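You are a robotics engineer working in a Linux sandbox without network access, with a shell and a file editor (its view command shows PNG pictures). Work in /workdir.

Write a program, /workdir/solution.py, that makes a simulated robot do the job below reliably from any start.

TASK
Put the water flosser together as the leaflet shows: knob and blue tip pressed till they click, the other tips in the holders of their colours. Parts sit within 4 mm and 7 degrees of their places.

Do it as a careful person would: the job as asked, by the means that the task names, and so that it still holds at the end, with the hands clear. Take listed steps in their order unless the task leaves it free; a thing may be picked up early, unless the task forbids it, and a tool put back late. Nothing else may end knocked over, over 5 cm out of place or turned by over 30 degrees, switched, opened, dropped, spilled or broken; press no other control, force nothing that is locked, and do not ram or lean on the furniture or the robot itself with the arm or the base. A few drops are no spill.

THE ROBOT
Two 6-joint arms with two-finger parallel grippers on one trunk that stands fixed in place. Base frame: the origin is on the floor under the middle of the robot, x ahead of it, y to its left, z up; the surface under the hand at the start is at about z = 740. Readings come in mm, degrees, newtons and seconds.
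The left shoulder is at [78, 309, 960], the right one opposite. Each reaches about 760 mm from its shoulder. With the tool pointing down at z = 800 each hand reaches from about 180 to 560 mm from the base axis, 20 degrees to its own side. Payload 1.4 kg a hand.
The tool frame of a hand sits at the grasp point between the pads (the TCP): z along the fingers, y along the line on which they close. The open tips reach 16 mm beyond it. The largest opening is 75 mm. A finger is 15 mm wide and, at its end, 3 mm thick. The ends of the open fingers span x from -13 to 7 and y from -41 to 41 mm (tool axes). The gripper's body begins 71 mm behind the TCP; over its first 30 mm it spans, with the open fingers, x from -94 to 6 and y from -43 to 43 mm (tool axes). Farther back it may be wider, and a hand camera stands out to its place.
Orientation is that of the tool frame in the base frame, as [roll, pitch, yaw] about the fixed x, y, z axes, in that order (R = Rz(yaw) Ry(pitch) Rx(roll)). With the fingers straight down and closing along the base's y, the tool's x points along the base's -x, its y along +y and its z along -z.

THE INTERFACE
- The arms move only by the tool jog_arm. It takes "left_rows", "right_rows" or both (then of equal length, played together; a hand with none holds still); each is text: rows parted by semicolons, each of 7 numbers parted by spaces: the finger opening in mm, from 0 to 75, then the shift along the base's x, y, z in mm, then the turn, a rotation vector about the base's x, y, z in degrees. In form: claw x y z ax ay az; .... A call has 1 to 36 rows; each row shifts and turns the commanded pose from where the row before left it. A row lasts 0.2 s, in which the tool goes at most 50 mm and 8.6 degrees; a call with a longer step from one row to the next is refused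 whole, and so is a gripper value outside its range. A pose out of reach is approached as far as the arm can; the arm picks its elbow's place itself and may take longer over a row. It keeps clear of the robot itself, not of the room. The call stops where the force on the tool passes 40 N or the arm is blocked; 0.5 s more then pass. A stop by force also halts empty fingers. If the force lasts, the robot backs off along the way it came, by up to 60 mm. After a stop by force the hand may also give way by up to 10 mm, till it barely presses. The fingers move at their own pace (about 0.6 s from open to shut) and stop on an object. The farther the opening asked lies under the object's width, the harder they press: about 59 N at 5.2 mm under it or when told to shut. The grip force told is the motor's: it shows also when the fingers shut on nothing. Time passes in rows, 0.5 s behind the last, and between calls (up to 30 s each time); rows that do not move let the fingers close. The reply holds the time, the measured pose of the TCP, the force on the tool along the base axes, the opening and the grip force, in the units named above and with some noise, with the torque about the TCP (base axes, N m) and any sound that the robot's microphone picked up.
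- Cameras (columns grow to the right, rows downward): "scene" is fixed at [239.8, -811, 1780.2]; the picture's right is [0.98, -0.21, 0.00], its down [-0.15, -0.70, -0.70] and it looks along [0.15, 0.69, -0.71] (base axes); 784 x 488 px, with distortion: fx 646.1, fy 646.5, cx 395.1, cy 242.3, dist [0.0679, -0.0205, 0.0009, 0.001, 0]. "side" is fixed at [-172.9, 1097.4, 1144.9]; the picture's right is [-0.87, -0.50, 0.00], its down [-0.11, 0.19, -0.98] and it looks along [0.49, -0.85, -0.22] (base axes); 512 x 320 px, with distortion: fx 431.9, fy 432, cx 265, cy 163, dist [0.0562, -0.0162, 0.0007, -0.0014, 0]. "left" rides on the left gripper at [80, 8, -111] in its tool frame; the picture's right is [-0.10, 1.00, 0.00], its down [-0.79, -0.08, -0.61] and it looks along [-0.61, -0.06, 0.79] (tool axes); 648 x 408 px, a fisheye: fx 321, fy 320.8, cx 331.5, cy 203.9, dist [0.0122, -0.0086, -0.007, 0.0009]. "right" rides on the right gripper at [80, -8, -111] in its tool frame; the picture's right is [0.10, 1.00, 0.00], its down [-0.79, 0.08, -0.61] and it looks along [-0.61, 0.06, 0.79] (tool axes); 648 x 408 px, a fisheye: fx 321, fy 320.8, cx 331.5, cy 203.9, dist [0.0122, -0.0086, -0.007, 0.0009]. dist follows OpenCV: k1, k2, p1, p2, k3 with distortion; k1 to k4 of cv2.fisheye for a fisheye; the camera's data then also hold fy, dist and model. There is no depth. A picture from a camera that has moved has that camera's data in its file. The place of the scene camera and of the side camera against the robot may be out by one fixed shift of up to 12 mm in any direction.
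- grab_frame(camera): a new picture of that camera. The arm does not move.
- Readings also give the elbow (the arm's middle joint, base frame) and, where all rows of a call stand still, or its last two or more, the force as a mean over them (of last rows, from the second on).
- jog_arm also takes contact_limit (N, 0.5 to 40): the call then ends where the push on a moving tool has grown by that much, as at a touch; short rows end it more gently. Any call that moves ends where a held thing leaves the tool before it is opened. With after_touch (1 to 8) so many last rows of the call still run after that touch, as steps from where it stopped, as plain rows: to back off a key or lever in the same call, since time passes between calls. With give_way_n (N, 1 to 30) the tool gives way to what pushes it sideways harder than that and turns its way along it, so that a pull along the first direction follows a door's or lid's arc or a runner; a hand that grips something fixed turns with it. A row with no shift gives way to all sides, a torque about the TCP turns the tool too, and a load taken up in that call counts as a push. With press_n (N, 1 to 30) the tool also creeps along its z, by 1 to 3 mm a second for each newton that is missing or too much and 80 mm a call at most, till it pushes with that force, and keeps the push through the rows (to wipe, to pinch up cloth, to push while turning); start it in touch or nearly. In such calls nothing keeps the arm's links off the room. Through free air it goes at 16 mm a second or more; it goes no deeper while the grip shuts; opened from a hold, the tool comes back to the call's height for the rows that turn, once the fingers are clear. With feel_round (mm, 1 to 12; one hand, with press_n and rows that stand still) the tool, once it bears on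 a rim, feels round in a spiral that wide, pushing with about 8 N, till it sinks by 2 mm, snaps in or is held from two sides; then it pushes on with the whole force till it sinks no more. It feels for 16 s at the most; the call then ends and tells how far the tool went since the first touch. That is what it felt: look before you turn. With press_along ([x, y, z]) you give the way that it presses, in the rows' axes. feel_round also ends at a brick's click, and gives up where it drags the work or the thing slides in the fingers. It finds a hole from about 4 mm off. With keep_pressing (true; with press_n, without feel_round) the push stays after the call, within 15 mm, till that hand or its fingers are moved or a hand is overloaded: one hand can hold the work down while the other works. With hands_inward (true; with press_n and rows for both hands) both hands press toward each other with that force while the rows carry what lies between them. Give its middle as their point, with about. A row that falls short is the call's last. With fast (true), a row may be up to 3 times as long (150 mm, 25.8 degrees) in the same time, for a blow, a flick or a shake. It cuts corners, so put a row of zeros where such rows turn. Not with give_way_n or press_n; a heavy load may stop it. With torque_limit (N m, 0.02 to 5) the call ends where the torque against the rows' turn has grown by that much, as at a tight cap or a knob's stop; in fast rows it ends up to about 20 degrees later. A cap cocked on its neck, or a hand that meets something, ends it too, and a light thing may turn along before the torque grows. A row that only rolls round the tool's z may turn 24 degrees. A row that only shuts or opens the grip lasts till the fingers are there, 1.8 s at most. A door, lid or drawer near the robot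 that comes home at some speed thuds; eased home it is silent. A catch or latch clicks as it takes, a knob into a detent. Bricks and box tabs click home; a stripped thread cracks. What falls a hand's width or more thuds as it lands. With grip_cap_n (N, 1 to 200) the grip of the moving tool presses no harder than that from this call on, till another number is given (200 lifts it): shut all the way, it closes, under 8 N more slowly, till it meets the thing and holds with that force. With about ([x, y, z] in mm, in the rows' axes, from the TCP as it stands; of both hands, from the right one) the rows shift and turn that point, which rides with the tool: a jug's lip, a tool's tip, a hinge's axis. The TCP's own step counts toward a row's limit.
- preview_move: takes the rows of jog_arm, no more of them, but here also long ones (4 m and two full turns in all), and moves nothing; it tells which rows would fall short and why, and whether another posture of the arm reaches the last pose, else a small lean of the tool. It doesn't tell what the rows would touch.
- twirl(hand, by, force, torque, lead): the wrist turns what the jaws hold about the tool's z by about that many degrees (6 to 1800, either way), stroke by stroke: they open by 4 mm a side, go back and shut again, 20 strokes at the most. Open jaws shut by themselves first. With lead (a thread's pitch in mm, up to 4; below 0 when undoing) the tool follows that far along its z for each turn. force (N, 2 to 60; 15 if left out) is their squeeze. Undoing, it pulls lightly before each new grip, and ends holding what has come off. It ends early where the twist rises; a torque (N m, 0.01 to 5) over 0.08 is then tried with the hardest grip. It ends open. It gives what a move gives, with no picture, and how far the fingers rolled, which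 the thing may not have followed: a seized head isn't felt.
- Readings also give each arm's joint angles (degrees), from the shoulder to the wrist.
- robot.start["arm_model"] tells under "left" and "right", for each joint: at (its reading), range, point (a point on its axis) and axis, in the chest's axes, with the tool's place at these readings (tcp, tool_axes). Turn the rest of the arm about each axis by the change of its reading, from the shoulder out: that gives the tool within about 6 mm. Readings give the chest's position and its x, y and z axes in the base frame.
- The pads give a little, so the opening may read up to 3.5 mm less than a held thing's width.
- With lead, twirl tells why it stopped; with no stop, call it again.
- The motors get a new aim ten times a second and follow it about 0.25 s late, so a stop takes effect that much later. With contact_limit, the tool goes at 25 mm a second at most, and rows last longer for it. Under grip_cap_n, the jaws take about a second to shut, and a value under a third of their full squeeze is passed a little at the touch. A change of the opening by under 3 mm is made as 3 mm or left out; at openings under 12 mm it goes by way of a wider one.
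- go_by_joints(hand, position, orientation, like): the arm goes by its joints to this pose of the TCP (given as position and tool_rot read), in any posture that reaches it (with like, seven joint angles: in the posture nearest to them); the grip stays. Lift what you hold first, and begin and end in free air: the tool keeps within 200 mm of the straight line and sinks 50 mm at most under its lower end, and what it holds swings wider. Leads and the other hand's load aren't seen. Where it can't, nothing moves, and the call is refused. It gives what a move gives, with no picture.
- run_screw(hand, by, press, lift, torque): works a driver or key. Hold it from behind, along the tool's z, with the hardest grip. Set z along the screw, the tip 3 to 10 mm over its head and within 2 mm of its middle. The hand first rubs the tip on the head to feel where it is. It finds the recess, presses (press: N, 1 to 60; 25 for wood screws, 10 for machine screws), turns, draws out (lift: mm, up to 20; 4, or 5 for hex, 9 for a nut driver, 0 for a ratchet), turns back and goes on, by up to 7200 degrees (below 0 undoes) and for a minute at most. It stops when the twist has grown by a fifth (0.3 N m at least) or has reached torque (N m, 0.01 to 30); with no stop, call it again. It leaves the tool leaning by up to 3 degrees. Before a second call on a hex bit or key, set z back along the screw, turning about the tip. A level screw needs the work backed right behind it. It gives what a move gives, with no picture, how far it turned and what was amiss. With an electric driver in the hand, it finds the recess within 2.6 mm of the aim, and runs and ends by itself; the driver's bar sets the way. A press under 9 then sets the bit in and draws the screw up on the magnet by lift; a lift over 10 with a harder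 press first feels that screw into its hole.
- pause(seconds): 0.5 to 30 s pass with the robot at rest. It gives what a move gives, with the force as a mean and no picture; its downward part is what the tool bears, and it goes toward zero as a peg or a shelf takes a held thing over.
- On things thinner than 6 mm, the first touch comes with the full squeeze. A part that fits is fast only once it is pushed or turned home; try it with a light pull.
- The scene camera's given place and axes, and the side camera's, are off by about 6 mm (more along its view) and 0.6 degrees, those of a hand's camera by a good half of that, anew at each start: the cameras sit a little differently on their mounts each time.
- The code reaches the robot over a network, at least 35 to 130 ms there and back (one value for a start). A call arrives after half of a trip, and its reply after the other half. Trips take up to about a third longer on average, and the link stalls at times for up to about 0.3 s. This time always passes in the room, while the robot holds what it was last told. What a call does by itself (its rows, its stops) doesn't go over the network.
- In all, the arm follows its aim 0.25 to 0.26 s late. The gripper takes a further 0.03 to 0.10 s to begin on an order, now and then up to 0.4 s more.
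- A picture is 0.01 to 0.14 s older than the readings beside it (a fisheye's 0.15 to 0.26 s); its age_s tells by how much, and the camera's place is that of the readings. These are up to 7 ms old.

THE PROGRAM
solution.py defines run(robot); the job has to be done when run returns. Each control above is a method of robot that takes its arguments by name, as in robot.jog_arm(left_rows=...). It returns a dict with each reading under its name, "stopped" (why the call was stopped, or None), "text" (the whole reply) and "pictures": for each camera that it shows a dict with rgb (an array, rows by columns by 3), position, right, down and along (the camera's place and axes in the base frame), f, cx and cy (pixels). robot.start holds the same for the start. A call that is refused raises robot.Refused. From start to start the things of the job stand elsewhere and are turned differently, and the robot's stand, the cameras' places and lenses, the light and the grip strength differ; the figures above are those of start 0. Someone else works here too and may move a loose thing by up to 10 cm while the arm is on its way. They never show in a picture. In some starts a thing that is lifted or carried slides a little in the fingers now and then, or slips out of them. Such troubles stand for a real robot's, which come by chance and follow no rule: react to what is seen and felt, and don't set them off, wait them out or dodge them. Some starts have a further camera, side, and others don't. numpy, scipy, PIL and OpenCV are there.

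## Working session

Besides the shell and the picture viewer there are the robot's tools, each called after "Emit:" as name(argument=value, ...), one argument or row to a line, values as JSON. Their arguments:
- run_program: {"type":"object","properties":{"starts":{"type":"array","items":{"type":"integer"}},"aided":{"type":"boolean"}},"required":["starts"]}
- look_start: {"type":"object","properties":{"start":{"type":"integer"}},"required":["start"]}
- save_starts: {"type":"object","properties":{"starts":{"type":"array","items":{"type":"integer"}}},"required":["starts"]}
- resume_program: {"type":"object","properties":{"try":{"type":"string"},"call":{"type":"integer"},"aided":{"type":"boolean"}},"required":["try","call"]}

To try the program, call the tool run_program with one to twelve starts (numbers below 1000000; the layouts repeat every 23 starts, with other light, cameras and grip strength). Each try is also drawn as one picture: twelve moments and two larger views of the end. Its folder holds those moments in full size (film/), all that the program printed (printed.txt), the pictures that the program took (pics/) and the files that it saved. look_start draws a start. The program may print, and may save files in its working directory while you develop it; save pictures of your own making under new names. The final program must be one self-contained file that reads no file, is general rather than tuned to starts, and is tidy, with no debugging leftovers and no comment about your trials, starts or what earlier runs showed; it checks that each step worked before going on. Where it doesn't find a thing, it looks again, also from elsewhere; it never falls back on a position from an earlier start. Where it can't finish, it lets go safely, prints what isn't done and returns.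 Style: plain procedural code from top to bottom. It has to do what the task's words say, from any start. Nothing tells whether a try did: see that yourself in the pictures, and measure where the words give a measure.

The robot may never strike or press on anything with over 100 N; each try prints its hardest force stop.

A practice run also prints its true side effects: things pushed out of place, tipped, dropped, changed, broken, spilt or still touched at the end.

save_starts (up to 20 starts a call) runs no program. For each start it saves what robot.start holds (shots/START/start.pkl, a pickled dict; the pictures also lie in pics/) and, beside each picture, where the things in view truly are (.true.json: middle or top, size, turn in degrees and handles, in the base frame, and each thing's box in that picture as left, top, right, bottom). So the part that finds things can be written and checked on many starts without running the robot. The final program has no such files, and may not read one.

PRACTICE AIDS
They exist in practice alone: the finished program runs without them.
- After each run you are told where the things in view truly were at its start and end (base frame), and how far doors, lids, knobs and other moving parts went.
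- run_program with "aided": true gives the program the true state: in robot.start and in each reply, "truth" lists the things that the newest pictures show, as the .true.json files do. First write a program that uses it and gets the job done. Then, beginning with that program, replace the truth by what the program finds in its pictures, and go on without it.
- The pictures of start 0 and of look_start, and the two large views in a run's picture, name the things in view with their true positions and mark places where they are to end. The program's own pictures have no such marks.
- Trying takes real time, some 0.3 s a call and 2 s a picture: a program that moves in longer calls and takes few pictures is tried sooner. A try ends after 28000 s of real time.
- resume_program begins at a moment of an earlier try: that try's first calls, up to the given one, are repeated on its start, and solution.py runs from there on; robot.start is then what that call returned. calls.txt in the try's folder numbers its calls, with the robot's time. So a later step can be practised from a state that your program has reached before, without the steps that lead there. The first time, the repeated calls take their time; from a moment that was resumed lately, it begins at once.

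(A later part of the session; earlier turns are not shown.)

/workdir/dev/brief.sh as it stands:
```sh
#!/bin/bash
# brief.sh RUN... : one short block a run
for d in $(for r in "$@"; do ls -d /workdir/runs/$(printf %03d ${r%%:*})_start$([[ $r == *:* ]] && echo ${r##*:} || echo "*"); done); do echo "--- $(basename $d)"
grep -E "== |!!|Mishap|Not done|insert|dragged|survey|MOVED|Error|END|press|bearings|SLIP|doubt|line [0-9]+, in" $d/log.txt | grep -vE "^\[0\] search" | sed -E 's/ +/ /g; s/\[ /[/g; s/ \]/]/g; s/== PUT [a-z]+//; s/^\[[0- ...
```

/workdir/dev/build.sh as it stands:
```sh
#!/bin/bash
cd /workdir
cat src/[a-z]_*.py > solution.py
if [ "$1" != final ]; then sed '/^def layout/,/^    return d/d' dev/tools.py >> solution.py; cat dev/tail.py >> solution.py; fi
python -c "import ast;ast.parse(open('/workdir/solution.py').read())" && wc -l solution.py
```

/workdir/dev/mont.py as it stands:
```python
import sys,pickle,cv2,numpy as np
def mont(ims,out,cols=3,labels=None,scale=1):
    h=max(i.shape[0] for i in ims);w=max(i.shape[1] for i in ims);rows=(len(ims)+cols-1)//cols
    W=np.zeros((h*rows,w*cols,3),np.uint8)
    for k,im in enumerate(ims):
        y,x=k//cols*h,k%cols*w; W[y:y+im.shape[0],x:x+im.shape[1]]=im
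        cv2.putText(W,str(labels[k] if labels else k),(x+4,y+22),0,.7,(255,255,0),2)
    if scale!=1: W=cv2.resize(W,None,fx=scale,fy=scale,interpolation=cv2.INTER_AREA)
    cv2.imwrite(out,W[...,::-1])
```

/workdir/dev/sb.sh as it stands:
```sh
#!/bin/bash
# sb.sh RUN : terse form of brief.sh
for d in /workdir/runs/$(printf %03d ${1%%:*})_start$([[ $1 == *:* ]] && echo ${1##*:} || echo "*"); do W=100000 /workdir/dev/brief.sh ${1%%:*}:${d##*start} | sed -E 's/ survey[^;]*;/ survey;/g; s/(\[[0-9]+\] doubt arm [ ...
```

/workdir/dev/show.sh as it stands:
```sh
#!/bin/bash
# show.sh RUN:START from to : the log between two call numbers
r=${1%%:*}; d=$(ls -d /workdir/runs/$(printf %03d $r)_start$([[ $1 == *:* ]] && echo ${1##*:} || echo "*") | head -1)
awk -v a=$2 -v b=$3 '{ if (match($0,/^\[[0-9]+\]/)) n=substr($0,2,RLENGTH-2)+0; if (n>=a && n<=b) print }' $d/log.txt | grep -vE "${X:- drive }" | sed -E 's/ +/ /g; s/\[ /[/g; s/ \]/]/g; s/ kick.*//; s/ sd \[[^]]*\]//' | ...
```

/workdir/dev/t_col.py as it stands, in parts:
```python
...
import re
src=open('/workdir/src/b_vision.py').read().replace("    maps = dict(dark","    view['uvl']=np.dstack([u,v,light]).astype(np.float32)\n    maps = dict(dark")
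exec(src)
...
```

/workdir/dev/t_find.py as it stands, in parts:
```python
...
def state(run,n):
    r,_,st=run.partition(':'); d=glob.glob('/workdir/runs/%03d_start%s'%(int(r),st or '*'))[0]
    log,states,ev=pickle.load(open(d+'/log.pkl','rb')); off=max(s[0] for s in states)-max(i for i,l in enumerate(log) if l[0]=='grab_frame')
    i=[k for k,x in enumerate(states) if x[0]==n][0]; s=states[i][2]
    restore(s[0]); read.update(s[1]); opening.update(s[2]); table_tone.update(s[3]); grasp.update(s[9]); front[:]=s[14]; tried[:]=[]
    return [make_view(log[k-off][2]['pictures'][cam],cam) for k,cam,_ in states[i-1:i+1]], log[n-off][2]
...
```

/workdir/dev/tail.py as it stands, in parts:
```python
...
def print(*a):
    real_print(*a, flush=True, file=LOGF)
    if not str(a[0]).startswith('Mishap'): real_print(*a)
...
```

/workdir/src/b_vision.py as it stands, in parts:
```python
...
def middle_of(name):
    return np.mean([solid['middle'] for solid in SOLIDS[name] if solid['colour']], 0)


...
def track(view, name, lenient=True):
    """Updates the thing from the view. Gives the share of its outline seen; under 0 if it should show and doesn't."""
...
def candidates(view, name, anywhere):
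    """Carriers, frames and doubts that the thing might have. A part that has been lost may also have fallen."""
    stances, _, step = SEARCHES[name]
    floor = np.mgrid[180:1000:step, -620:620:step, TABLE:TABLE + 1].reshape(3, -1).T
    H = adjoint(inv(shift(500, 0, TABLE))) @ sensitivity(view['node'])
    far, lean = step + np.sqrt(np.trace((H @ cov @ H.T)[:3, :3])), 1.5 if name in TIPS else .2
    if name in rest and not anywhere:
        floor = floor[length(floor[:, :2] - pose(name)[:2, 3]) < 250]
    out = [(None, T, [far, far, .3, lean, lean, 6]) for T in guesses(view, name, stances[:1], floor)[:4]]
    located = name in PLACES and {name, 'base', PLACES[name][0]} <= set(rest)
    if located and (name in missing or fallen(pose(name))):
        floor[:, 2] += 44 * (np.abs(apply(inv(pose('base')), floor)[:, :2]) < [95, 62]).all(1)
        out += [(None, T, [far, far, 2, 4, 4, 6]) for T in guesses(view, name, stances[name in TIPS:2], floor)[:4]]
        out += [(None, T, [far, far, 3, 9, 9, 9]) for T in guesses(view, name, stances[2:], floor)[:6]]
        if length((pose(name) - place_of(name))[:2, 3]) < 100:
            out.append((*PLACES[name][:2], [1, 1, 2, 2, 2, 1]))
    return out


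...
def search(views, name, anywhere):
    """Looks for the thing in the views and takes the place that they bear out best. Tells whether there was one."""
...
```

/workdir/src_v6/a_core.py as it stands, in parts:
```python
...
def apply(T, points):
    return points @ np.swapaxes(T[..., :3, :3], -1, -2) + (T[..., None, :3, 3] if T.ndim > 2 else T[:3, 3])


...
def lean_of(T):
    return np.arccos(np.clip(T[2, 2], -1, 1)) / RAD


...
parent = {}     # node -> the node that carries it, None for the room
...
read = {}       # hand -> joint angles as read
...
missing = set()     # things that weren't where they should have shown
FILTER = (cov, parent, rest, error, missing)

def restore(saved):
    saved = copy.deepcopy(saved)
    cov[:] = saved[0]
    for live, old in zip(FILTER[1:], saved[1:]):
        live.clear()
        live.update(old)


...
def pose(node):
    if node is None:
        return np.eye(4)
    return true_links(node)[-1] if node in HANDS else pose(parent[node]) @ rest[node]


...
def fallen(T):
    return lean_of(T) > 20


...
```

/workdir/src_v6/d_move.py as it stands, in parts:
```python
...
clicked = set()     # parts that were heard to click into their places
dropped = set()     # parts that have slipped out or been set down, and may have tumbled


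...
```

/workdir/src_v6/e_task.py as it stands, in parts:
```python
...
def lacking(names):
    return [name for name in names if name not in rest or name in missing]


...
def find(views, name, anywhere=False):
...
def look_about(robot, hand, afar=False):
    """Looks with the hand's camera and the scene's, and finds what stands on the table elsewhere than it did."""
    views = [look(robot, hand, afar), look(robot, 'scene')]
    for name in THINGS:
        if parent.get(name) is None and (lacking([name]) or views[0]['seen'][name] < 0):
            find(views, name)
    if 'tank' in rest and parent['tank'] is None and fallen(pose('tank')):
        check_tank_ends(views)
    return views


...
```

Emit:
run_program(
  starts=[166,167,168,169,170,171,172,173,174,175,176,177],
)

```text
start 166: the program ran to its end; ended at 649 s after 455 calls; force stops 0; side effects: none; picture: runs/033_start166/film.png
truly, at the start (base frame, mm): flosser base middle [423.0, 122.0, 774.0], turned 159.0 degrees; flosser tank middle [366.0, -54.0, 792.0], turned 40.0 degrees; flosser tank lid middle [522.0, -162.0, 752.0], turned -167.0 degrees; flosser wand middle [432.0, 293.0, 799.0], turned 163.0 degrees; pink flosser tip middle [495.0, 317.0, 792.0], turned -95.0 degrees; yellow flosser tip middle [506.0, 451.0, 792.0], turned -95.0 degrees; green flosser tip middle [498.0, 361.0, 792.0], turned -95.0 degrees; pressure knob middle [586.0, 12.0, 748.0], turned 68.0 degrees; blue flosser tip middle [502.0, 406.0, 792.0], turned -95.0 degrees; tip block middle [502.0, 384.0, 750.0], turned -95.0 degrees
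truly, at the end (base frame, mm): flosser base middle [422.0, 122.0, 774.0], turned 159.0 degrees; flosser tank middle [366.0, 121.0, 836.0], turned 139.0 degrees; flosser tank lid middle [366.0, 121.0, 894.0], turned -122.0 degrees; flosser wand middle [463.0, 84.0, 843.0], turned 137.0 degrees; pink flosser tip middle [502.0, 134.0, 831.0], turned -135.0 degrees; yellow flosser tip middle [468.0, 146.0, 831.0], turned -104.0 degrees; green flosser tip middle [434.0, 157.0, 831.0], turned -83.0 degrees; pressure knob middle [385.0, 177.0, 792.0], turned 24.0 degrees; blue flosser tip middle [461.0, 84.0, 935.0], turned -123.0 degrees; tip block middle [500.0, 382.0, 750.0], turned -94.0 degrees
The flosser is put together.

start 167: the program ran to its end; ended at 587 s after 381 calls; force stops 0; side effects: none; picture: runs/033_start167/film.png
truly, at the start (base frame, mm): flosser base middle [538.0, 86.0, 774.0], turned -58.0 degrees; flosser tank middle [459.0, -190.0, 792.0], turned -121.0 degrees; flosser tank lid middle [556.0, -119.0, 752.0], turned -5.0 degrees; flosser wand middle [387.0, -4.0, 799.0], turned 87.0 degrees; pink flosser tip middle [364.0, 174.0, 792.0], turned -73.0 degrees; yellow flosser tip middle [324.0, 303.0, 792.0], turned -73.0 degrees; green flosser tip middle [350.0, 217.0, 792.0], turned -73.0 degrees; pressure knob middle [365.0, -84.0, 748.0], turned -47.0 degrees; blue flosser tip middle [337.0, 260.0, 792.0], turned -73.0 degrees; tip block middle [346.0, 239.0, 750.0], turned -73.0 degrees
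truly, at the end (base frame, mm): flosser base middle [513.0, 70.0, 774.0], turned -47.0 degrees; flosser tank middle [565.0, 47.0, 836.0], turned -114.0 degrees; flosser tank lid middle [564.0, 48.0, 894.0], turned 17.0 degrees; flosser wand middle [493.0, 123.0, 843.0], turned 103.0 degrees; pink flosser tip middle [434.0, 98.0, 831.0], turned -138.0 degrees; yellow flosser tip middle [459.0, 72.0, 831.0], turned -126.0 degrees; green flosser tip middle [483.0, 44.0, 831.0], turned -85.0 degrees; pressure knob middle [522.0, 4.0, 792.0], turned -89.0 degrees; blue flosser tip middle [492.0, 123.0, 935.0], turned -106.0 degrees; tip block middle [346.0, 240.0, 750.0], turned -74.0 degrees
The flosser is put together.

start 168: the program ran to its end; ended at 578 s after 415 calls; force stops 0; side effects: none; picture: runs/033_start168/film.png
truly, at the start (base frame, mm): flosser base middle [522.0, 42.0, 774.0], turned -118.0 degrees; flosser tank middle [463.0, -261.0, 792.0], turned 168.0 degrees; flosser tank lid middle [634.0, -169.0, 752.0], turned 96.0 degrees; flosser wand middle [736.0, 225.0, 799.0], turned 81.0 degrees; pink flosser tip middle [515.0, 249.0, 792.0], turned -95.0 degrees; yellow flosser tip middle [527.0, 383.0, 792.0], turned -95.0 degrees; green flosser tip middle [519.0, 294.0, 792.0], turned -95.0 degrees; pressure knob middle [705.0, -187.0, 748.0], turned -79.0 degrees; blue flosser tip middle [523.0, 339.0, 792.0], turned -95.0 degrees; tip block middle [523.0, 316.0, 750.0], turned -95.0 degrees
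truly, at the end (base frame, mm): flosser base middle [505.0, 10.0, 774.0], turned -109.0 degrees; flosser tank middle [509.0, -46.0, 836.0], turned -171.0 degrees; flosser tank lid middle [508.0, -46.0, 894.0], turned 108.0 degrees; flosser wand middle [543.0, 52.0, 843.0], turned 63.0 degrees; pink flosser tip middle [491.0, 92.0, 831.0], turned -139.0 degrees; yellow flosser tip middle [480.0, 58.0, 831.0], turned -138.0 degrees; green flosser tip middle [468.0, 24.0, 831.0], turned -120.0 degrees; pressure knob middle [452.0, -29.0, 792.0], turned -58.0 degrees; blue flosser tip middle [541.0, 54.0, 935.0], turned -120.0 degrees; tip block middle [523.0, 316.0, 750.0], turned -95.0 degrees
The flosser is put together.

start 169: the program ran to its end; ended at 610 s after 391 calls; force stops 0; side effects: none; picture: runs/033_start169/film.png
truly, at the start (base frame, mm): flosser base middle [520.0, 23.0, 774.0], turned -139.0 degrees; flosser tank middle [337.0, -91.0, 792.0], turned -14.0 degrees; flosser tank lid middle [427.0, -238.0, 752.0], turned 56.0 degrees; flosser wand middle [438.0, 171.0, 799.0], turned -158.0 degrees; pink flosser tip middle [379.0, 246.0, 792.0], turned -65.0 degrees; yellow flosser tip middle [323.0, 368.0, 792.0], turned -65.0 degrees; green flosser tip middle [361.0, 287.0, 792.0], turned -65.0 degrees; pressure knob middle [305.0, 71.0, 748.0], turned 139.0 degrees; blue flosser tip middle [342.0, 328.0, 792.0], turned -65.0 degrees; tip block middle [353.0, 308.0, 750.0], turned -65.0 degrees
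truly, at the end (base frame, mm): flosser base middle [485.0, 11.0, 774.0], turned -83.0 degrees; flosser tank middle [512.0, -38.0, 836.0], turned 4.0 degrees; flosser tank lid middle [513.0, -38.0, 894.0], turned 75.0 degrees; flosser wand middle [500.0, 65.0, 843.0], turned -169.0 degrees; pink flosser tip middle [438.0, 80.0, 831.0], turned -174.0 degrees; yellow flosser tip middle [442.0, 44.0, 831.0], turned -161.0 degrees; green flosser tip middle [445.0, 7.0, 831.0], turned -117.0 degrees; pressure knob middle [454.0, -48.0, 792.0], turned 110.0 degrees; blue flosser tip middle [499.0, 65.0, 935.0], turned -114.0 degrees; tip block middle [354.0, 306.0, 750.0], turned -65.0 degrees
The flosser is put together.

start 170: the program ran to its end; ended at 532 s after 383 calls; force stops 0; side effects: none; picture: runs/033_start170/film.png
truly, at the start (base frame, mm): flosser base middle [336.0, -26.0, 774.0], turned 109.0 degrees; flosser tank middle [539.0, -33.0, 792.0], turned 180.0 degrees; flosser tank lid middle [438.0, -276.0, 752.0], turned -77.0 degrees; flosser wand middle [342.0, 200.0, 799.0], turned 27.0 degrees; pink flosser tip middle [493.0, 99.0, 792.0], turned -112.0 degrees; yellow flosser tip middle [543.0, 224.0, 792.0], turned -112.0 degrees; green flosser tip middle [510.0, 141.0, 792.0], turned -112.0 degrees; pressure knob middle [288.0, -281.0, 748.0], turned -86.0 degrees; blue flosser tip middle [526.0, 182.0, 792.0], turned -112.0 degrees
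truly, at the end (base frame, mm): flosser base middle [336.0, -26.0, 774.0], turned 109.0 degrees; flosser tank middle [299.0, 15.0, 836.0], turned -161.0 degrees; flosser tank lid middle [299.0, 15.0, 894.0], turned -22.0 degrees; flosser wand middle [332.0, -82.0, 843.0], turned -3.0 degrees; pink flosser tip middle [395.0, -80.0, 831.0], turned -162.0 degrees; yellow flosser tip middle [384.0, -46.0, 831.0], turned -168.0 degrees; green flosser tip middle [371.0, -12.0, 831.0], turned -133.0 degrees; pressure knob middle [355.0, 38.0, 792.0], turned -92.0 degrees; blue flosser tip middle [331.0, -80.0, 935.0], turned -156.0 degrees; tip block middle [518.0, 160.0, 750.0], turned -112.0 degrees
The flosser is put together.

start 171: the program ran to its end; ended at 597 s after 406 calls; force stops 0; side effects: none; picture: runs/033_start171/film.png
truly, at the start (base frame, mm): flosser base middle [634.0, -6.0, 774.0], turned -72.0 degrees; flosser tank middle [468.0, -267.0, 792.0], turned -159.0 degrees; flosser tank lid middle [639.0, -193.0, 752.0], turned -63.0 degrees; flosser wand middle [486.0, 399.0, 799.0], turned 129.0 degrees; pink flosser tip middle [471.0, 135.0, 792.0], turned -99.0 degrees; yellow flosser tip middle [492.0, 269.0, 792.0], turned -99.0 degrees; green flosser tip middle [478.0, 180.0, 792.0], turned -99.0 degrees; pressure knob middle [472.0, -120.0, 748.0], turned -58.0 degrees; blue flosser tip middle [485.0, 224.0, 792.0], turned -99.0 degrees; tip block middle [483.0, 202.0, 750.0], turned -99.0 degrees
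truly, at the end (base frame, mm): flosser base middle [527.0, -28.0, 774.0], turned -36.0 degrees; flosser tank middle [581.0, -41.0, 836.0], turned -129.0 degrees; flosser tank lid middle [581.0, -42.0, 894.0], turned -47.0 degrees; flosser wand middle [498.0, 20.0, 843.0], turned 87.0 degrees; pink flosser tip middle [445.0, -15.0, 831.0], turned -126.0 degrees; yellow flosser tip middle [474.0, -37.0, 831.0], turned -120.0 degrees; green flosser tip middle [502.0, -58.0, 831.0], turned -108.0 degrees; pressure knob middle [549.0, -91.0, 792.0], turned -72.0 degrees; blue flosser tip middle [497.0, 21.0, 935.0], turned -127.0 degrees; tip block middle [484.0, 202.0, 750.0], turned -99.0 degrees
The flosser is put together.

start 172: the program ran to its end; ended at 502 s after 374 calls; force stops 0; side effects: none; picture: runs/033_start172/film.png
truly, at the start (base frame, mm): flosser base middle [630.0, 132.0, 774.0], turned -85.0 degrees; flosser tank middle [479.0, 106.0, 792.0], turned 163.0 degrees; flosser tank lid middle [527.0, -52.0, 752.0], turned 0.0 degrees; flosser wand middle [696.0, 309.0, 799.0], turned -32.0 degrees; pink flosser tip middle [422.0, 242.0, 792.0], turned -88.0 degrees; yellow flosser tip middle [417.0, 377.0, 792.0], turned -88.0 degrees; green flosser tip middle [421.0, 287.0, 792.0], turned -88.0 degrees; pressure knob middle [511.0, 33.0, 748.0], turned 8.0 degrees; blue flosser tip middle [419.0, 332.0, 792.0], turned -88.0 degrees; tip block middle [421.0, 309.0, 750.0], turned -88.0 degrees
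truly, at the end (base frame, mm): flosser base middle [581.0, 245.0, 774.0], turned -87.0 degrees; flosser tank middle [606.0, 194.0, 836.0], turned 170.0 degrees; flosser tank lid middle [605.0, 194.0, 894.0], turned 20.0 degrees; flosser wand middle [600.0, 299.0, 843.0], turned -35.0 degrees; pink flosser tip middle [538.0, 316.0, 831.0], turned -129.0 degrees; yellow flosser tip middle [539.0, 280.0, 831.0], turned -117.0 degrees; green flosser tip middle [541.0, 243.0, 831.0], turned -93.0 degrees; pressure knob middle [546.0, 188.0, 792.0], turned 18.0 degrees; blue flosser tip middle [599.0, 299.0, 935.0], turned -98.0 degrees; tip block middle [422.0, 309.0, 750.0], turned -88.0 degrees
The flosser is put together.

start 173: the program ran to its end; ended at 467 s after 347 calls; force stops 0; side effects: none; picture: runs/033_start173/film.png
truly, at the start (base frame, mm): flosser base middle [500.0, 66.0, 774.0], turned -39.0 degrees; flosser tank middle [443.0, -113.0, 792.0], turned 155.0 degrees; flosser tank lid middle [713.0, 76.0, 752.0], turned -91.0 degrees; flosser wand middle [659.0, 264.0, 799.0], turned -142.0 degrees; pink flosser tip middle [468.0, 274.0, 792.0], turned -128.0 degrees; yellow flosser tip middle [551.0, 380.0, 792.0], turned -128.0 degrees; green flosser tip middle [495.0, 309.0, 792.0], turned -128.0 degrees; pressure knob middle [667.0, 148.0, 748.0], turned 21.0 degrees; blue flosser tip middle [523.0, 345.0, 792.0], turned -128.0 degrees; tip block middle [511.0, 326.0, 750.0], turned -128.0 degrees
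truly, at the end (base frame, mm): flosser base middle [500.0, 66.0, 774.0], turned -39.0 degrees; flosser tank middle [554.0, 51.0, 836.0], turned 175.0 degrees; flosser tank lid middle [554.0, 51.0, 894.0], turned -94.0 degrees; flosser wand middle [473.0, 116.0, 843.0], turned -169.0 degrees; pink flosser tip middle [419.0, 83.0, 831.0], turned -137.0 degrees; yellow flosser tip middle [446.0, 61.0, 831.0], turned -128.0 degrees; green flosser tip middle [474.0, 36.0, 831.0], turned -75.0 degrees; pressure knob middle [519.0, 2.0, 792.0], turned 43.0 degrees; blue flosser tip middle [472.0, 117.0, 935.0], turned -118.0 degrees; tip block middle [513.0, 329.0, 750.0], turned -128.0 degrees
The flosser is put together.

start 174: the program ran to its end; ended at 524 s after 376 calls; force stops 0; side effects: none; picture: runs/033_start174/film.png
truly, at the start (base frame, mm): flosser base middle [498.0, 94.0, 774.0], turned 105.0 degrees; flosser tank middle [495.0, -241.0, 792.0], turned 95.0 degrees; flosser tank lid middle [333.0, -245.0, 752.0], turned -33.0 degrees; flosser wand middle [621.0, 225.0, 799.0], turned 98.0 degrees; pink flosser tip middle [376.0, 303.0, 792.0], turned -66.0 degrees; yellow flosser tip middle [320.0, 426.0, 792.0], turned -66.0 degrees; green flosser tip middle [357.0, 344.0, 792.0], turned -66.0 degrees; pressure knob middle [370.0, -66.0, 748.0], turned 40.0 degrees; blue flosser tip middle [339.0, 385.0, 792.0], turned -66.0 degrees; tip block middle [350.0, 366.0, 750.0], turned -66.0 degrees; leaflet middle [701.0, -33.0, 873.0], turned -91.0 degrees
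truly, at the end (base frame, mm): flosser base middle [443.0, 88.0, 774.0], turned -152.0 degrees; flosser tank middle [407.0, 44.0, 836.0], turned 128.0 degrees; flosser tank lid middle [406.0, 44.0, 894.0], turned -29.0 degrees; flosser wand middle [498.0, 94.0, 843.0], turned 83.0 degrees; pink flosser tip middle [486.0, 155.0, 831.0], turned -75.0 degrees; yellow flosser tip middle [455.0, 137.0, 831.0], turned -45.0 degrees; green flosser tip middle [423.0, 122.0, 831.0], turned -105.0 degrees; pressure knob middle [376.0, 96.0, 792.0], turned 50.0 degrees; blue flosser tip middle [497.0, 94.0, 935.0], turned -112.0 degrees; tip block middle [351.0, 365.0, 750.0], turned -66.0 degrees
The flosser is put together.

start 175: the program ran to its end; ended at 674 s after 444 calls; force stops 1, the hardest at 40 N; side effects: none; picture: runs/033_start175/film.png
truly, at the start (base frame, mm): flosser base middle [420.0, -138.0, 774.0], turned 49.0 degrees; flosser tank middle [475.0, -396.0, 792.0], turned -17.0 degrees; flosser tank lid middle [377.0, -323.0, 752.0], turned 40.0 degrees; flosser wand middle [461.0, 153.0, 799.0], turned 53.0 degrees; pink flosser tip middle [386.0, 70.0, 792.0], turned -91.0 degrees; yellow flosser tip middle [388.0, 205.0, 792.0], turned -91.0 degrees; green flosser tip middle [387.0, 115.0, 792.0], turned -91.0 degrees; pressure knob middle [672.0, -122.0, 748.0], turned 26.0 degrees; blue flosser tip middle [387.0, 160.0, 792.0], turned -91.0 degrees; tip block middle [389.0, 138.0, 750.0], turned -91.0 degrees
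truly, at the end (base frame, mm): flosser base middle [510.0, -62.0, 774.0], turned -65.0 degrees; flosser tank middle [552.0, -100.0, 836.0], turned 14.0 degrees; flosser tank lid middle [551.0, -100.0, 894.0], turned 88.0 degrees; flosser wand middle [508.0, -5.0, 843.0], turned 37.0 degrees; pink flosser tip middle [445.0, -11.0, 831.0], turned -155.0 degrees; yellow flosser tip middle [459.0, -44.0, 831.0], turned -144.0 degrees; green flosser tip middle [475.0, -77.0, 831.0], turned -124.0 degrees; pressure knob middle [499.0, -128.0, 792.0], turned 8.0 degrees; blue flosser tip middle [507.0, -5.0, 935.0], turned -125.0 degrees; tip block middle [388.0, 137.0, 750.0], turned -91.0 degrees
The flosser is put together.

start 176: the program ran to its end; ended at 590 s after 401 calls; force stops 0; side effects: none; picture: runs/033_start176/film.png
truly, at the start (base frame, mm): flosser base middle [521.0, -63.0, 774.0], turned 169.0 degrees; flosser tank middle [490.0, 99.0, 792.0], turned 158.0 degrees; flosser tank lid middle [283.0, -16.0, 752.0], turned -80.0 degrees; flosser wand middle [484.0, 309.0, 799.0], turned -119.0 degrees; pink flosser tip middle [358.0, 260.0, 792.0], turned -69.0 degrees; yellow flosser tip middle [310.0, 386.0, 792.0], turned -69.0 degrees; green flosser tip middle [342.0, 302.0, 792.0], turned -69.0 degrees; pressure knob middle [257.0, -85.0, 748.0], turned -30.0 degrees; blue flosser tip middle [326.0, 344.0, 792.0], turned -69.0 degrees; tip block middle [335.0, 324.0, 750.0], turned -69.0 degrees
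truly, at the end (base frame, mm): flosser base middle [423.0, -24.0, 774.0], turned -74.0 degrees; flosser tank middle [458.0, -68.0, 836.0], turned 138.0 degrees; flosser tank lid middle [457.0, -69.0, 894.0], turned -121.0 degrees; flosser wand middle [430.0, 33.0, 843.0], turned -174.0 degrees; pink flosser tip middle [366.0, 37.0, 831.0], turned -177.0 degrees; yellow flosser tip middle [376.0, 3.0, 831.0], turned -159.0 degrees; green flosser tip middle [384.0, -34.0, 831.0], turned -108.0 degrees; pressure knob middle [401.0, -87.0, 792.0], turned -85.0 degrees; blue flosser tip middle [428.0, 33.0, 935.0], turned -117.0 degrees; tip block middle [338.0, 319.0, 750.0], turned -69.0 degrees
The flosser is put together.

start 177: the program ran to its end; ended at 554 s after 363 calls; force stops 0; side effects: none; picture: runs/033_start177/film.png
truly, at the start (base frame, mm): flosser base middle [493.0, 4.0, 774.0], turned 95.0 degrees; flosser tank middle [347.0, -200.0, 792.0], turned 103.0 degrees; flosser tank lid middle [364.0, 123.0, 752.0], turned 23.0 degrees; flosser wand middle [637.0, 267.0, 799.0], turned -86.0 degrees; pink flosser tip middle [385.0, 305.0, 792.0], turned -112.0 degrees; yellow flosser tip middle [436.0, 430.0, 792.0], turned -112.0 degrees; green flosser tip middle [402.0, 346.0, 792.0], turned -112.0 degrees; pressure knob middle [598.0, 104.0, 748.0], turned -104.0 degrees; blue flosser tip middle [419.0, 388.0, 792.0], turned -112.0 degrees; tip block middle [412.0, 366.0, 750.0], turned -112.0 degrees
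truly, at the end (base frame, mm): flosser base middle [479.0, 14.0, 774.0], turned -95.0 degrees; flosser tank middle [496.0, -40.0, 836.0], turned 121.0 degrees; flosser tank lid middle [496.0, -40.0, 894.0], turned -1.0 degrees; flosser wand middle [505.0, 64.0, 843.0], turned -112.0 degrees; pink flosser tip middle [447.0, 91.0, 831.0], turned -155.0 degrees; yellow flosser tip middle [444.0, 55.0, 831.0], turned -167.0 degrees; green flosser tip middle [440.0, 19.0, 831.0], turned -129.0 degrees; pressure knob middle [436.0, -37.0, 792.0], turned -134.0 degrees; blue flosser tip middle [504.0, 65.0, 935.0], turned -126.0 degrees; tip block middle [413.0, 366.0, 750.0], turned -112.0 degrees
The flosser is put together.
```

```bash
cd /workdir && cat > dev/odd.sh <<'EOF'
#!/bin/bash
# odd.sh RUN : only the steps that weren't plain
for d in /workdir/runs/$(printf %03d $1)_start*; do W=100000 /workdir/dev/sb.sh $1:${d##*start} | tr '\n' ' ' | tr ';' '\n' | grep -E "^---|Mishap|SLIP|!!|ins\*|ins pr1 ins|MOVED|survey|no$|<pop|<thud|ROUND\+.*END|Not done|ins pr[0-9] ins" | sed -E 's/ROUND\+.*(base|knob) [LR].*(OK|\])$//; s/\(the readings[^)]*\)//; s/--- [0-9]+_start/#/' | tr '\n' ';' | sed -E 's/ +/ /g' | cut -c1-${W:-700}; echo; done | grep -v '^$'
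EOF
chmod +x dev/odd.sh; dev/odd.sh 33
```

```text
#166 [8] ; [47] tank L55/20: 1 [67] !! jog_arm stopped in row 7 (left hand): the held thing left the tool [] Mishap: the tank slipped out of the left hand [68] bearings [-0 0 -0 0 -0 -0] [71] search tank True (([417, -22, 738]), 12) MOVED 115 [71] survey; [71] tank R55/30: 1 Mishap: the tank was not where it had been doubt [83] survey; [83] tank L75/20: 1 Mishap: the fingers missed the tank [99] tank R75/30: 1 Mishap: the tank was not where it had been [112] search tank True (([413, -27, 740]), 12) MOVED 16 [112] survey; [112] tank R75/30: 2 Mishap: the tank was not where it had been [124] search tank True (([466, -90, 769]), 91) MOVED 87 [124] survey;
#167 [8] ; [90] tank R55/40: 1 Mishap: the tank was not where it had been [99] search tank True (([452, -123, 739]), 1) MOVED 71 [99] survey;
#168 [8] ; [26] knob R 4/50: 6 Mishap: the knob was not where it had been [39] search knob True (([735, -255, 740]), 0) MOVED 76 [39] survey;
#169 [8] ROUND+ [44] survey;
#170 [8] ;
#171 [8] ; [213] survey;
#172 [8] ;
#173 [8] ;
#174 [8] ;
#175 [8] ROUND+ [8] base R50/10: 1 Mishap: the base was not where it had been [17] search base True [17] survey; [347] yellow L42/30: 4 ins [389] !! jog_arm stopped in row 9 (left hand): the force on the tool passed its limit at 40 N [] OK;
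#176 [8] ; [136] lid R14/20: 2 [148] SLIP lid right [2 6 -3] agree 93 90 ins OK; [172] wand L62/20: 1 [186] SLIP wand left [-8 -0 -10] agree 51 85 [188] SLIP wand left [0 -0 -33] agree 78 122 ins OK;
#177 doubt [8] ;
```

```bash
cd /workdir && W=190 dev/show.sh 33:175 378 398; echo; SEEN=1 W=200 dev/show.sh 33:166 62 160 | grep -vE " home " | sed -E 's/ (blo|lea|blu|gre|yel|pin|kno|lid|wan):-?[0-9.]+//g'
```

```text
[381] home [0.6 0. 0.2] calls 6 res [-0.1 0. 0.3]
[382] look left | at [2.1 -0.4 20.1] lean 0.5 | in tool [20.3 -0.5 54.1] axis [-27.7 0.4 -50.2]
[386] home [-0.6 -0.8 -0.1] calls 4 res [0.5 -0. 0.7]
[387] look left | at [1. -2.2 20.6] lean 0.6 | in tool [20.2 -0.5 54.1] axis [-27.6 0.4 -50.2]
[387] insert, gap 6.6
[389] !! jog_arm stopped in row 9 (left hand): the force on the tool passed its limit at 40 N (the readings are from after the stop); the commanded pose is now the measured one []
[390] look left | at [-0.2 -0.5 0.1] lean 0.7 | in tool [20.3 -0.5 54.1] axis [-27.6 0.4 -50.2]
[390] press calls 0 at [-0.2 -0.5 0.1] F [0.8, -0.2, 0.8] [0.0, 0.07, 0.02]
[392] claw (19.8,) 19.7 0.1
[394] look left | at [-0.5 0. -0.3] lean 0.0
[395] look scene | at [-0.2 -0.4 -0.7] lean 0.6
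[395] == STEP yellow True
[396] bearings [-0.1 0.2 -0.1 0.2 -0. -0.]
[396] == TAKE pink L42/30: 4.4 
[398] look left | in tool [59. 2.4 185.4] axis [-28.8 -0.4 -49.6]

[62] look left bas:0.2 tan:0.9 | in tool [18.3 -0.8 69.3] axis [-19.4 0.3 -53.9]
[63] claw (0, 25) 57.5 21.4
[64] look left bas:0.2 tan:0.9 | at [2.4 -175.8 -44.1] lean 0.7 | in tool [18.1 -0.5 69.3] axis [-19.2 0.1 -54.]
[66] look left bas:0.3 tan:0.9 | at [2.4 -176.1 -3.3] lean 0.8 | in tool [18.2 -0.4 69.3] axis [-19.2 0.1 -54.]
[66] == PUT tank
[67] !! jog_arm stopped in row 7 (left hand): the held thing left the tool; the commanded pose is now the measured one []
Mishap: the tank slipped out of the left hand
[68] bearings [-0.1 0. -0. 0. -0. -0.1]
[70] fingers left [-0. -0.1 0.2 -0. -0. 0.]
[70] look left bas:0.9 | in tool [-62.7 -130.2 233.2] axis [-0.1 0. -57.3]
[71] look scene bas:0.8 tan:-0.1
[71] search tank True (array([417.2, -22.9, 738.7]), 12) MOVED 115
[71] survey 
[71] == STEP tank False
[71] == TAKE tank R55/30: 1.4 
[74] look right bas:0.9 tan:-0.1 | in tool [44.5 1. 201.6] axis [-27.3 -0.4 -50.4]
[75] look scene tan:0.3
[75] search tank False (array([416.7, -25.5, 737.7]), 11) 
[75] search blue False (array([504.1, 422.6, 746.1]), 1) 
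[75] search yellow False (array([507.7, 467.6, 746.1]), 1) 
[77] look right bas:0.8 tan:-0.1 | in tool [24.5 -4.2 136.8] axis [-27.5 0. -50.3]
[79] look right bas:0.6 tan:-0.1 | in tool [24.2 0.5 98.] axis [-28. 0.3 -50.]
Mishap: the tank was not where it had been
[82] fingers right [0. 0. -0. 0. -0. 0.]
[82] doubt arm right
[82] doubt arm right
[82] doubt arm right
[82] doubt arm right
[82] doubt arm right
[82] doubt arm right
[82] doubt arm right
[82] doubt arm right
[82] doubt arm right
[82] doubt arm right
[82] look right bas:0.8 tan:-0.1 | in tool [-122.6 162.3 231.5] axis [-8.6 6.5 -56.3]
[83] look scene tan:0.3
[83] search tank False (array([414.6, -27.3, 737.8]), 10) 
[83] search blue False (array([502.5, 420.7, 746.1]), 1) 
[83] search yellow False (array([506.1, 465.7, 746.1]), 1) 
[83] survey 
[83] == STEP tank False
[83] == TAKE tank L75/20: 1.6 
[86] look left bas:0.6 tan:-0.1 | in tool [43.9 8.2 225.4] axis [-19.3 0.5 -53.9]
[87] look scene bas:0.8 tan:0.9
[87] search tank True (array([415.2, -22.9, 740.2]), 0) 
[89] look left bas:0.6 tan:0.3 | in tool [19. 2.6 158.8] axis [-19. -0.8 -54.1]
[91] look left bas:0.6 tan:0.4 | in tool [24.6 -0.2 121.] axis [-19.6 -0.2 -53.8]
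[93] look left bas:0.4 tan:0.3 | in tool [19.6 0.5 87.] axis [-18.9 -0.1 -54.1]
[96] look left bas:0.4 tan:0.3 | in tool [27.3 1.2 88.5] axis [-20.1 -0.4 -53.7]
[97] claw (0, 25) 43.7 0.1
Mishap: the fingers missed the tank
[98] claw (59.7,) 59.8 0.0
[99] == TAKE tank R75/30: 1.5 
[102] look right bas:0.9 tan:-1.0 | in tool [78.3 0.8 218.2] axis [-28.8 0. -49.5]
[103] look scene tan:0.4
[103] search tank False (array([427.9, -19.8, 740.4]), 0) 
[103] search yellow False (array([507.3, 464.8, 746.1]), 1) 
[105] look right bas:0.9 tan:-0.1 | in tool [35.7 -6.6 154.4] axis [-28.3 0.7 -49.8]
[107] look right bas:0.8 tan:-0.1 | in tool [36.8 -2.9 115.9] axis [-28.4 0.5 -49.8]
Mishap: the tank was not where it had been
[111] fingers left [0. 0.1 -0.1 -0. -0. 0.]
[111] look left bas:0.7 tan:-0.1 | in tool [-25.2 -92.6 298.6] axis [-24.4 0.1 -51.9]
[112] look scene bas:0.9 tan:-0.1
[112] search tank True (array([413.9, -27.6, 740.3]), 12) MOVED 16
[112] survey 
[112] == STEP tank False
[112] == TAKE tank R75/30: 2.2 
[115] look right bas:0.9 tan:-0.1 | in tool [61.7 8.4 217.] axis [-27.6 0.6 -50.2]
[116] look scene
[116] search tank False (array([414.1, -27.7, 740.3]), 12) 
[118] look right bas:0.9 tan:-0.1 | in tool [42.3 -3.9 155.9] axis [-28.7 1. -49.6]
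[120] look right bas:0.9 tan:-0.1 | in tool [41.6 -3. 117.1] axis [-28.8 0.7 -49.5]
Mishap: the tank was not where it had been
[123] fingers right [0.1 0. 0. -0. -0. 0.1]
[123] look right bas:0.8 tan:-0.1 | in tool [9.6 71.5 277.2] axis [-33.2 3.1 -46.6]
[124] look scene
[124] search tank True (array([466.5, -90.8, 769.]), 91) MOVED 87
[124] survey 
[124] == STEP tank False
[124] == TAKE tank R55/60: 4.0 
[126] look right bas:0.5 tan:1.0 | in tool [19. -12. 173.7] axis [-48.8 -0.5 -30.]
[127] look scene tan:0.5
[129] look right bas:0.3 tan:1.0 | in tool [57.4 -1.5 114.6] axis [-49.5 0.3 -28.8]
[131] look right bas:0.3 tan:1.0 | in tool [53.8 -1.5 75.4] axis [-49.6 -0. -28.8]
[133] look right bas:0.3 tan:0.8 | in tool [55.1 1.1 44.4] axis [-49.4 0.3 -29.]
[137] look right bas:0.3 tan:0.8 | in tool [51. -0.4 44.7] axis [-48.6 0.5 -30.4]
[138] claw (0, 25) 57.7 22.7
[139] look right bas:0.3 tan:0.9 | at [36. -134.7 -20.6] lean 85.9 | in tool [50.6 -0.6 45.1] axis [-48.3 0.8 -30.9]
[141] look right bas:0.4 tan:0.8 | at [38.5 -134.2 18.3] lean 85.5 | in tool [50.7 -0.6 45.1] axis [-48.2 0.8 -31.]
[141] == PUT tank
[143] look right bas:0.3 tan:0.6 | at [0.1 -2.2 81.5] lean 0.6 | in tool [50.5 -0.6 45.6] axis [-47.9 0.7 -31.5]
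[144] look scene | at [0.1 -2.2 81.5] lean 0.6
[144] search wand False (array([434.6, 304.2, 740.2]), 0) 
[146] look right bas:0.6 tan:0.6 | at [1.4 4.7 36.2] lean 1.5 | in tool [50.4 -0.6 45.8] axis [-47.7 0.7 -31.7]
[148] look scene | at [-0.6 -3.1 16.2] lean 0.5
[149] look right bas:0.7 tan:0.7 | at [-0.8 -1.4 17.] lean 0.1 | in tool [50.3 -0.5 46.] axis [-47.6 0.7 -31.8]
```

```bash
cd /workdir && cat dev/ov.py; python dev/ov.py 33:166 70 71 74 79 86 87 96 102 112
```

```text
import sys,glob,cv2
sys.path.insert(0,'/workdir/dev')
from mont import mont
r,_,st=sys.argv[1].partition(':'); d=glob.glob('/workdir/runs/%03d_start%s'%(int(r),st or '*'))[0]
ims=[cv2.imread(d+'/o%03d.jpg'%int(n))[...,::-1] for n in sys.argv[2:]]
mont(ims,'/workdir/pics/m.png',cols=2 if len(ims)<5 else 3,labels=sys.argv[2:],scale=1 if len(ims)<5 else .8)
```

View /workdir/pics/m.png

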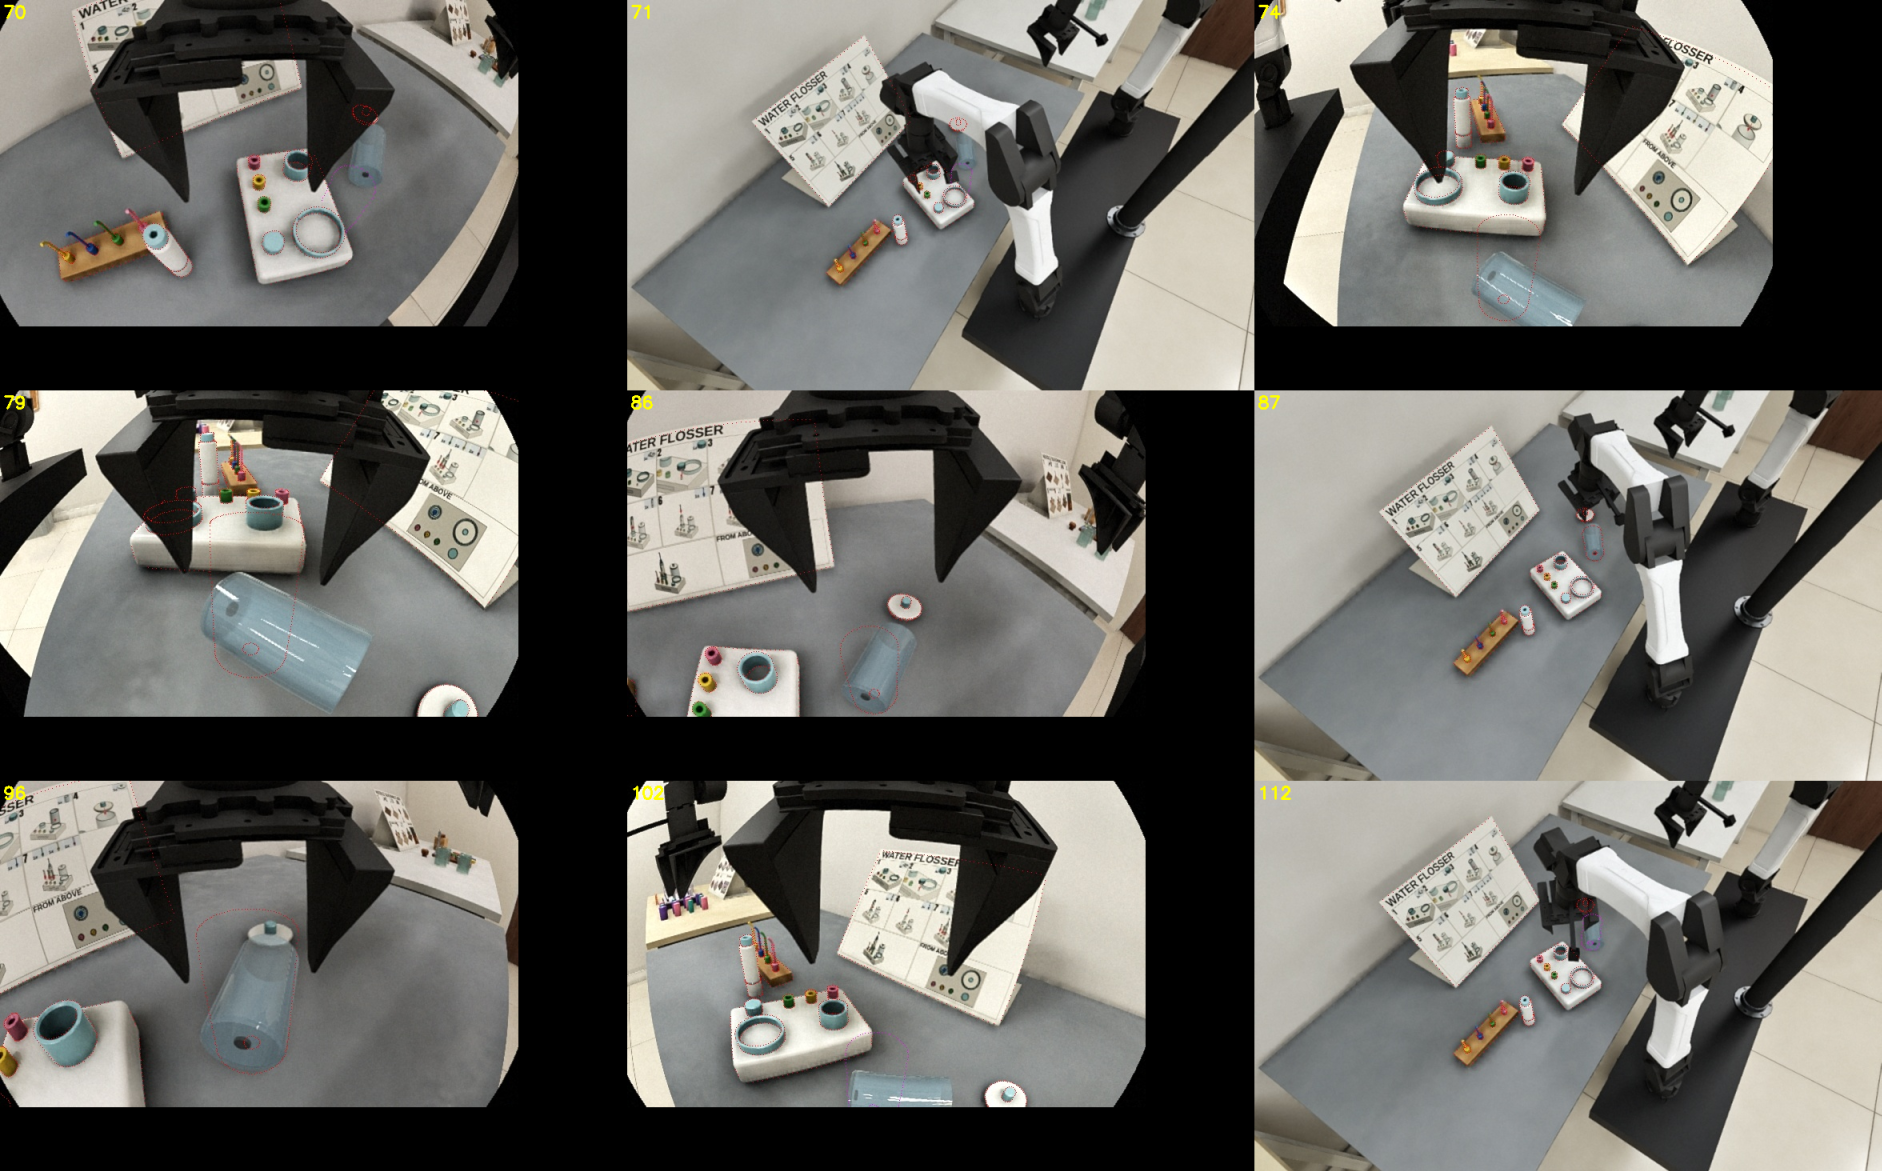

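```bash
cd /workdir && cat > dev/sub.py <<'EOF'
def sub(p,a,b):
    p='/workdir/src/'+p; s=open(p).read(); assert s.count(a)==1,(p,s.count(a),a); open(p,'w').write(s.replace(a,b))
EOF
cd dev && python - <<'EOF'
from sub import sub
sub('d_move.py',"dropped = set()     # parts that have slipped out or been set down, and may have tumbled\n","")
sub('a_core.py',"FILTER = (cov,","dropped = set()     # parts that have slipped out or been set down, and may have tumbled\nFILTER = (cov,")
sub('b_vision.py',"if located and (name in missing or fallen(pose(name))):","if located and (name in missing | dropped or fallen(pose(name))):")
sub('e_task.py',"""        if parent.get(name) is None and (lacking([name]) or views[0]['seen'][name] < 0):
            find(views, name)""","""        share = views[0]['seen'].get(name, 0)
        if parent.get(name) is None and (lacking([name]) or share < 0 or name in dropped and 0 < share < .6):
            find(views, name)""")
EOF
cat > t_tmp.py <<'EOF'
from t_find import *
import t_find as t
for n in (71,75,83,87,103,112,116):
    views,r=state('33:166',n); dropped.add('tank')
    before=copy.deepcopy(FILTER)
    for v in views: v['seen']={'tank':track(v,'tank')}
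    restore(before); t0=time.time()
    ok=search(views,'tank',False); print(n,[round(v['seen']['tank'],1) for v in views],ok,apply(pose('tank'),middle_of('tank')).round(),round(lean_of(pose('tank'))),'%.1f'%(time.time()-t0))
EOF
python t_tmp.py
```

```text
71 [np.float64(-0.0), np.float64(-0.1)] True [419. -17. 767.] 12 2.6
75 [np.float64(-0.1), np.float64(0.3)] True [423. -22. 765.] 84 2.3
83 [np.float64(-0.1), np.float64(0.3)] True [422. -23. 764.] 84 2.2
87 [np.float64(-0.1), np.float64(0.9)] True [450. -65. 770.] 90 2.6
103 [np.float64(-0.1), np.float64(0.4)] True [447. -65. 769.] 89 2.1
112 [np.float64(-0.1), np.float64(-0.1)] True [416. -22. 768.] 12 2.7
116 [np.float64(-0.1), np.float64(-0.0)] True [451. -70. 767.] 87 2.2
```

```bash
cd /workdir && cat dev/sab.sh; W=700 dev/sb.sh 26 | head -30
```

```text
#!/bin/bash
# sab.sh "ORDER" "parts to drop" [tilt] : dev build that drops parts on purpose
cd /workdir; dev/build.sh > /dev/null
cat >> solution.py <<P
ORDER = tuple("$1".split()); SAB = "$2".split(); SABTILT = ${3:-30}
def sabotage(robot, name, goal):
    if name in SAB:
        SAB.remove(name); hand = parent[name]; rng = np.random.default_rng(int(abs(robot.start['left_position'][0] * 10)) + len(SAB))
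        for _ in range(60):
            a = rng.uniform(0, 6.28); P = shift(*pose(hand)[:3, 3]); d = (goal - pose(name))[:3, 3] * [1, 1, 0] * rng.uniform(0, .7)
            T = shift(*d) @ shift(z=rng.uniform(10, 70)) @ P @ nudge(np.r_[0, 0, 0, SABTILT * np.cos(a), SABTILT * np.sin(a), 0]) @ inv(P) @ pose(hand)
            if np.isfinite(strain(joints_to(hand, T))) and travel(robot, hand, [T], None, 12): break
        say('== DROP', name, pose(name)[:3, 3], lean_of(pose(name)))
        set_claw(robot, hand, open_width(opening[hand] + 8)); set_claw(robot, hand, 0)
spy('carry', sabotage)
def truly(r, x, views, name, *a):
    t = DEV.get('raw', {}).get(name)
    if t and name in rest and name in dropped: say('   TRUE', name, t['centre'], 'tilt', t['tilt'], 'est', apply(pose(name), np.array([0, 0, {'tank': 52.5, 'wand': 59.5, 'lid': 12, 'knob': 7.7}.get(name, 45.)])), 'axis', pose(name)[:3, 2] * 57.3) if DEV['n'] > 9 else 0
spy('find', after=truly)
P
--- 026_start0
[8] ROUND+ [8] tank L55/20: 1 [23] == DROP tank [381 162 830] 29 Mishap: the tank slipped out of the left hand [28] search tank True (([492, 110, 769]), 91) MOVED 126 [28] survey; [28] base L50/10: 1 [46] dragged [339 360 -29]; [46] tank R75/90: 9 [50] search blue True (([585 , 474, 747]), 91) MOVED 149 [50] search yellow True (([622, 529, 746]), 88) MOVED 171 [71] search blue True (([514, 343, 746]), 0) MOVED 149 [71] search yellow True (([537, 383 , 746]), 1) MOVED 170 ins [85] !! jog_arm stopped in row 5 (right hand): the arm was blocked [] pr2 OK; [91] bearings [0 0 0 -0 0 -0] [91] wand L62/30: 1 [119] == DROP wand [576 291 820] 28 Mishap: the wand slipped out of the left hand [124] sear

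--- 026_start1
[8] ROUND+ [8] base R50/60: 7 [26] dragged [624 -84 170]; [26] base R50/40: 2 [44] dragged [538 -80 -119]; [44] tank R55/20: 1 [57] SLIP tank right [0 -0 -35] agree 54 147 [58] == DROP tank [446 18 810] 29 Mishap: the tank slipped out of the right hand [64] search tank True (([539, -0, 769]), 87) MOVED 101 [64] survey; [64] tank L55/90:12 Mishap: the tank was not where it had been [67] tank L55/90:15 Mishap: the left hand was sent out of reach Mishap: no grip suited the tank [73] survey; Mishap: no grip suited the tank [76] survey; Mishap: no grip suited the tank [79] survey; Mishap: no grip suited the tank [82] survey; Mishap: no grip suited the tank [85] survey; Mishap: no grip suited the 

--- 026_start20
[8] ROUND+ [8] tank L55/40: 1 [26] == DROP tank [589 -95 814] 30 Mishap: the tank slipped out of the left hand [33] search tank True (([520, 94, 812]), 107) MOVED 216 [33] search wand True (([394, 48, 755]), 88) MOVED 16 [33] survey; Mishap: no grip suited the tank [36] survey; Mishap: no grip suited the tank [39] survey; Mishap: no grip suited the tank [42] survey; Mishap: no grip suited the tank [45] survey; Mishap: no grip suited the tank [48] search tank True (([520, 96, 811]), 108) MOVED 8 [48] survey; Mishap: no grip suited the tank [51] survey; Mishap: no grip suited the tank [54] survey; [57] search tank True (([519, 98, 811]), 106) MOVED 11 [61] ROUND['tank', 'wand', 'green'] [69] R

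--- 026_start5
[8] ROUND+ [8] tank L55/20: 1 [25] == DROP tank [358 40 801] 29 Mishap: the tank slipped out of the left hand [32] survey; [32] tank R55/20: 1 ins OK; [73] wand L62/20: 1 [88] == DROP wand [476 212 854] 30 [89] !! jog_arm None ['heard: thud, thud'] Mishap: the wand slipped out of the left hand [93] search wand True (([434, 268, 755]), 90) MOVED 24 [93] survey; [93] wand L62/55:11 ins OK; [133] green L42/20: 4 [148] == DROP green [455 290 830] 30 <thud> Mishap: the green slipped out of the left hand [153] survey; [153] green L42/20: 4 Mishap: the fingers missed the green [165] green L42/50: 5 Mishap: the green was not where it had been Mishap: no grip suited the green [171] survey; Mishap: no
```

```bash
cd /workdir && dev/sab.sh "tank wand" "tank wand" 15 && tail -3 solution.py | cut -c1-80
```

```text
    t = DEV.get('raw', {}).get(name)
    if t and name in rest and name in dropped: say('   TRUE', name, t['centre'],
spy('find', after=truly)
```

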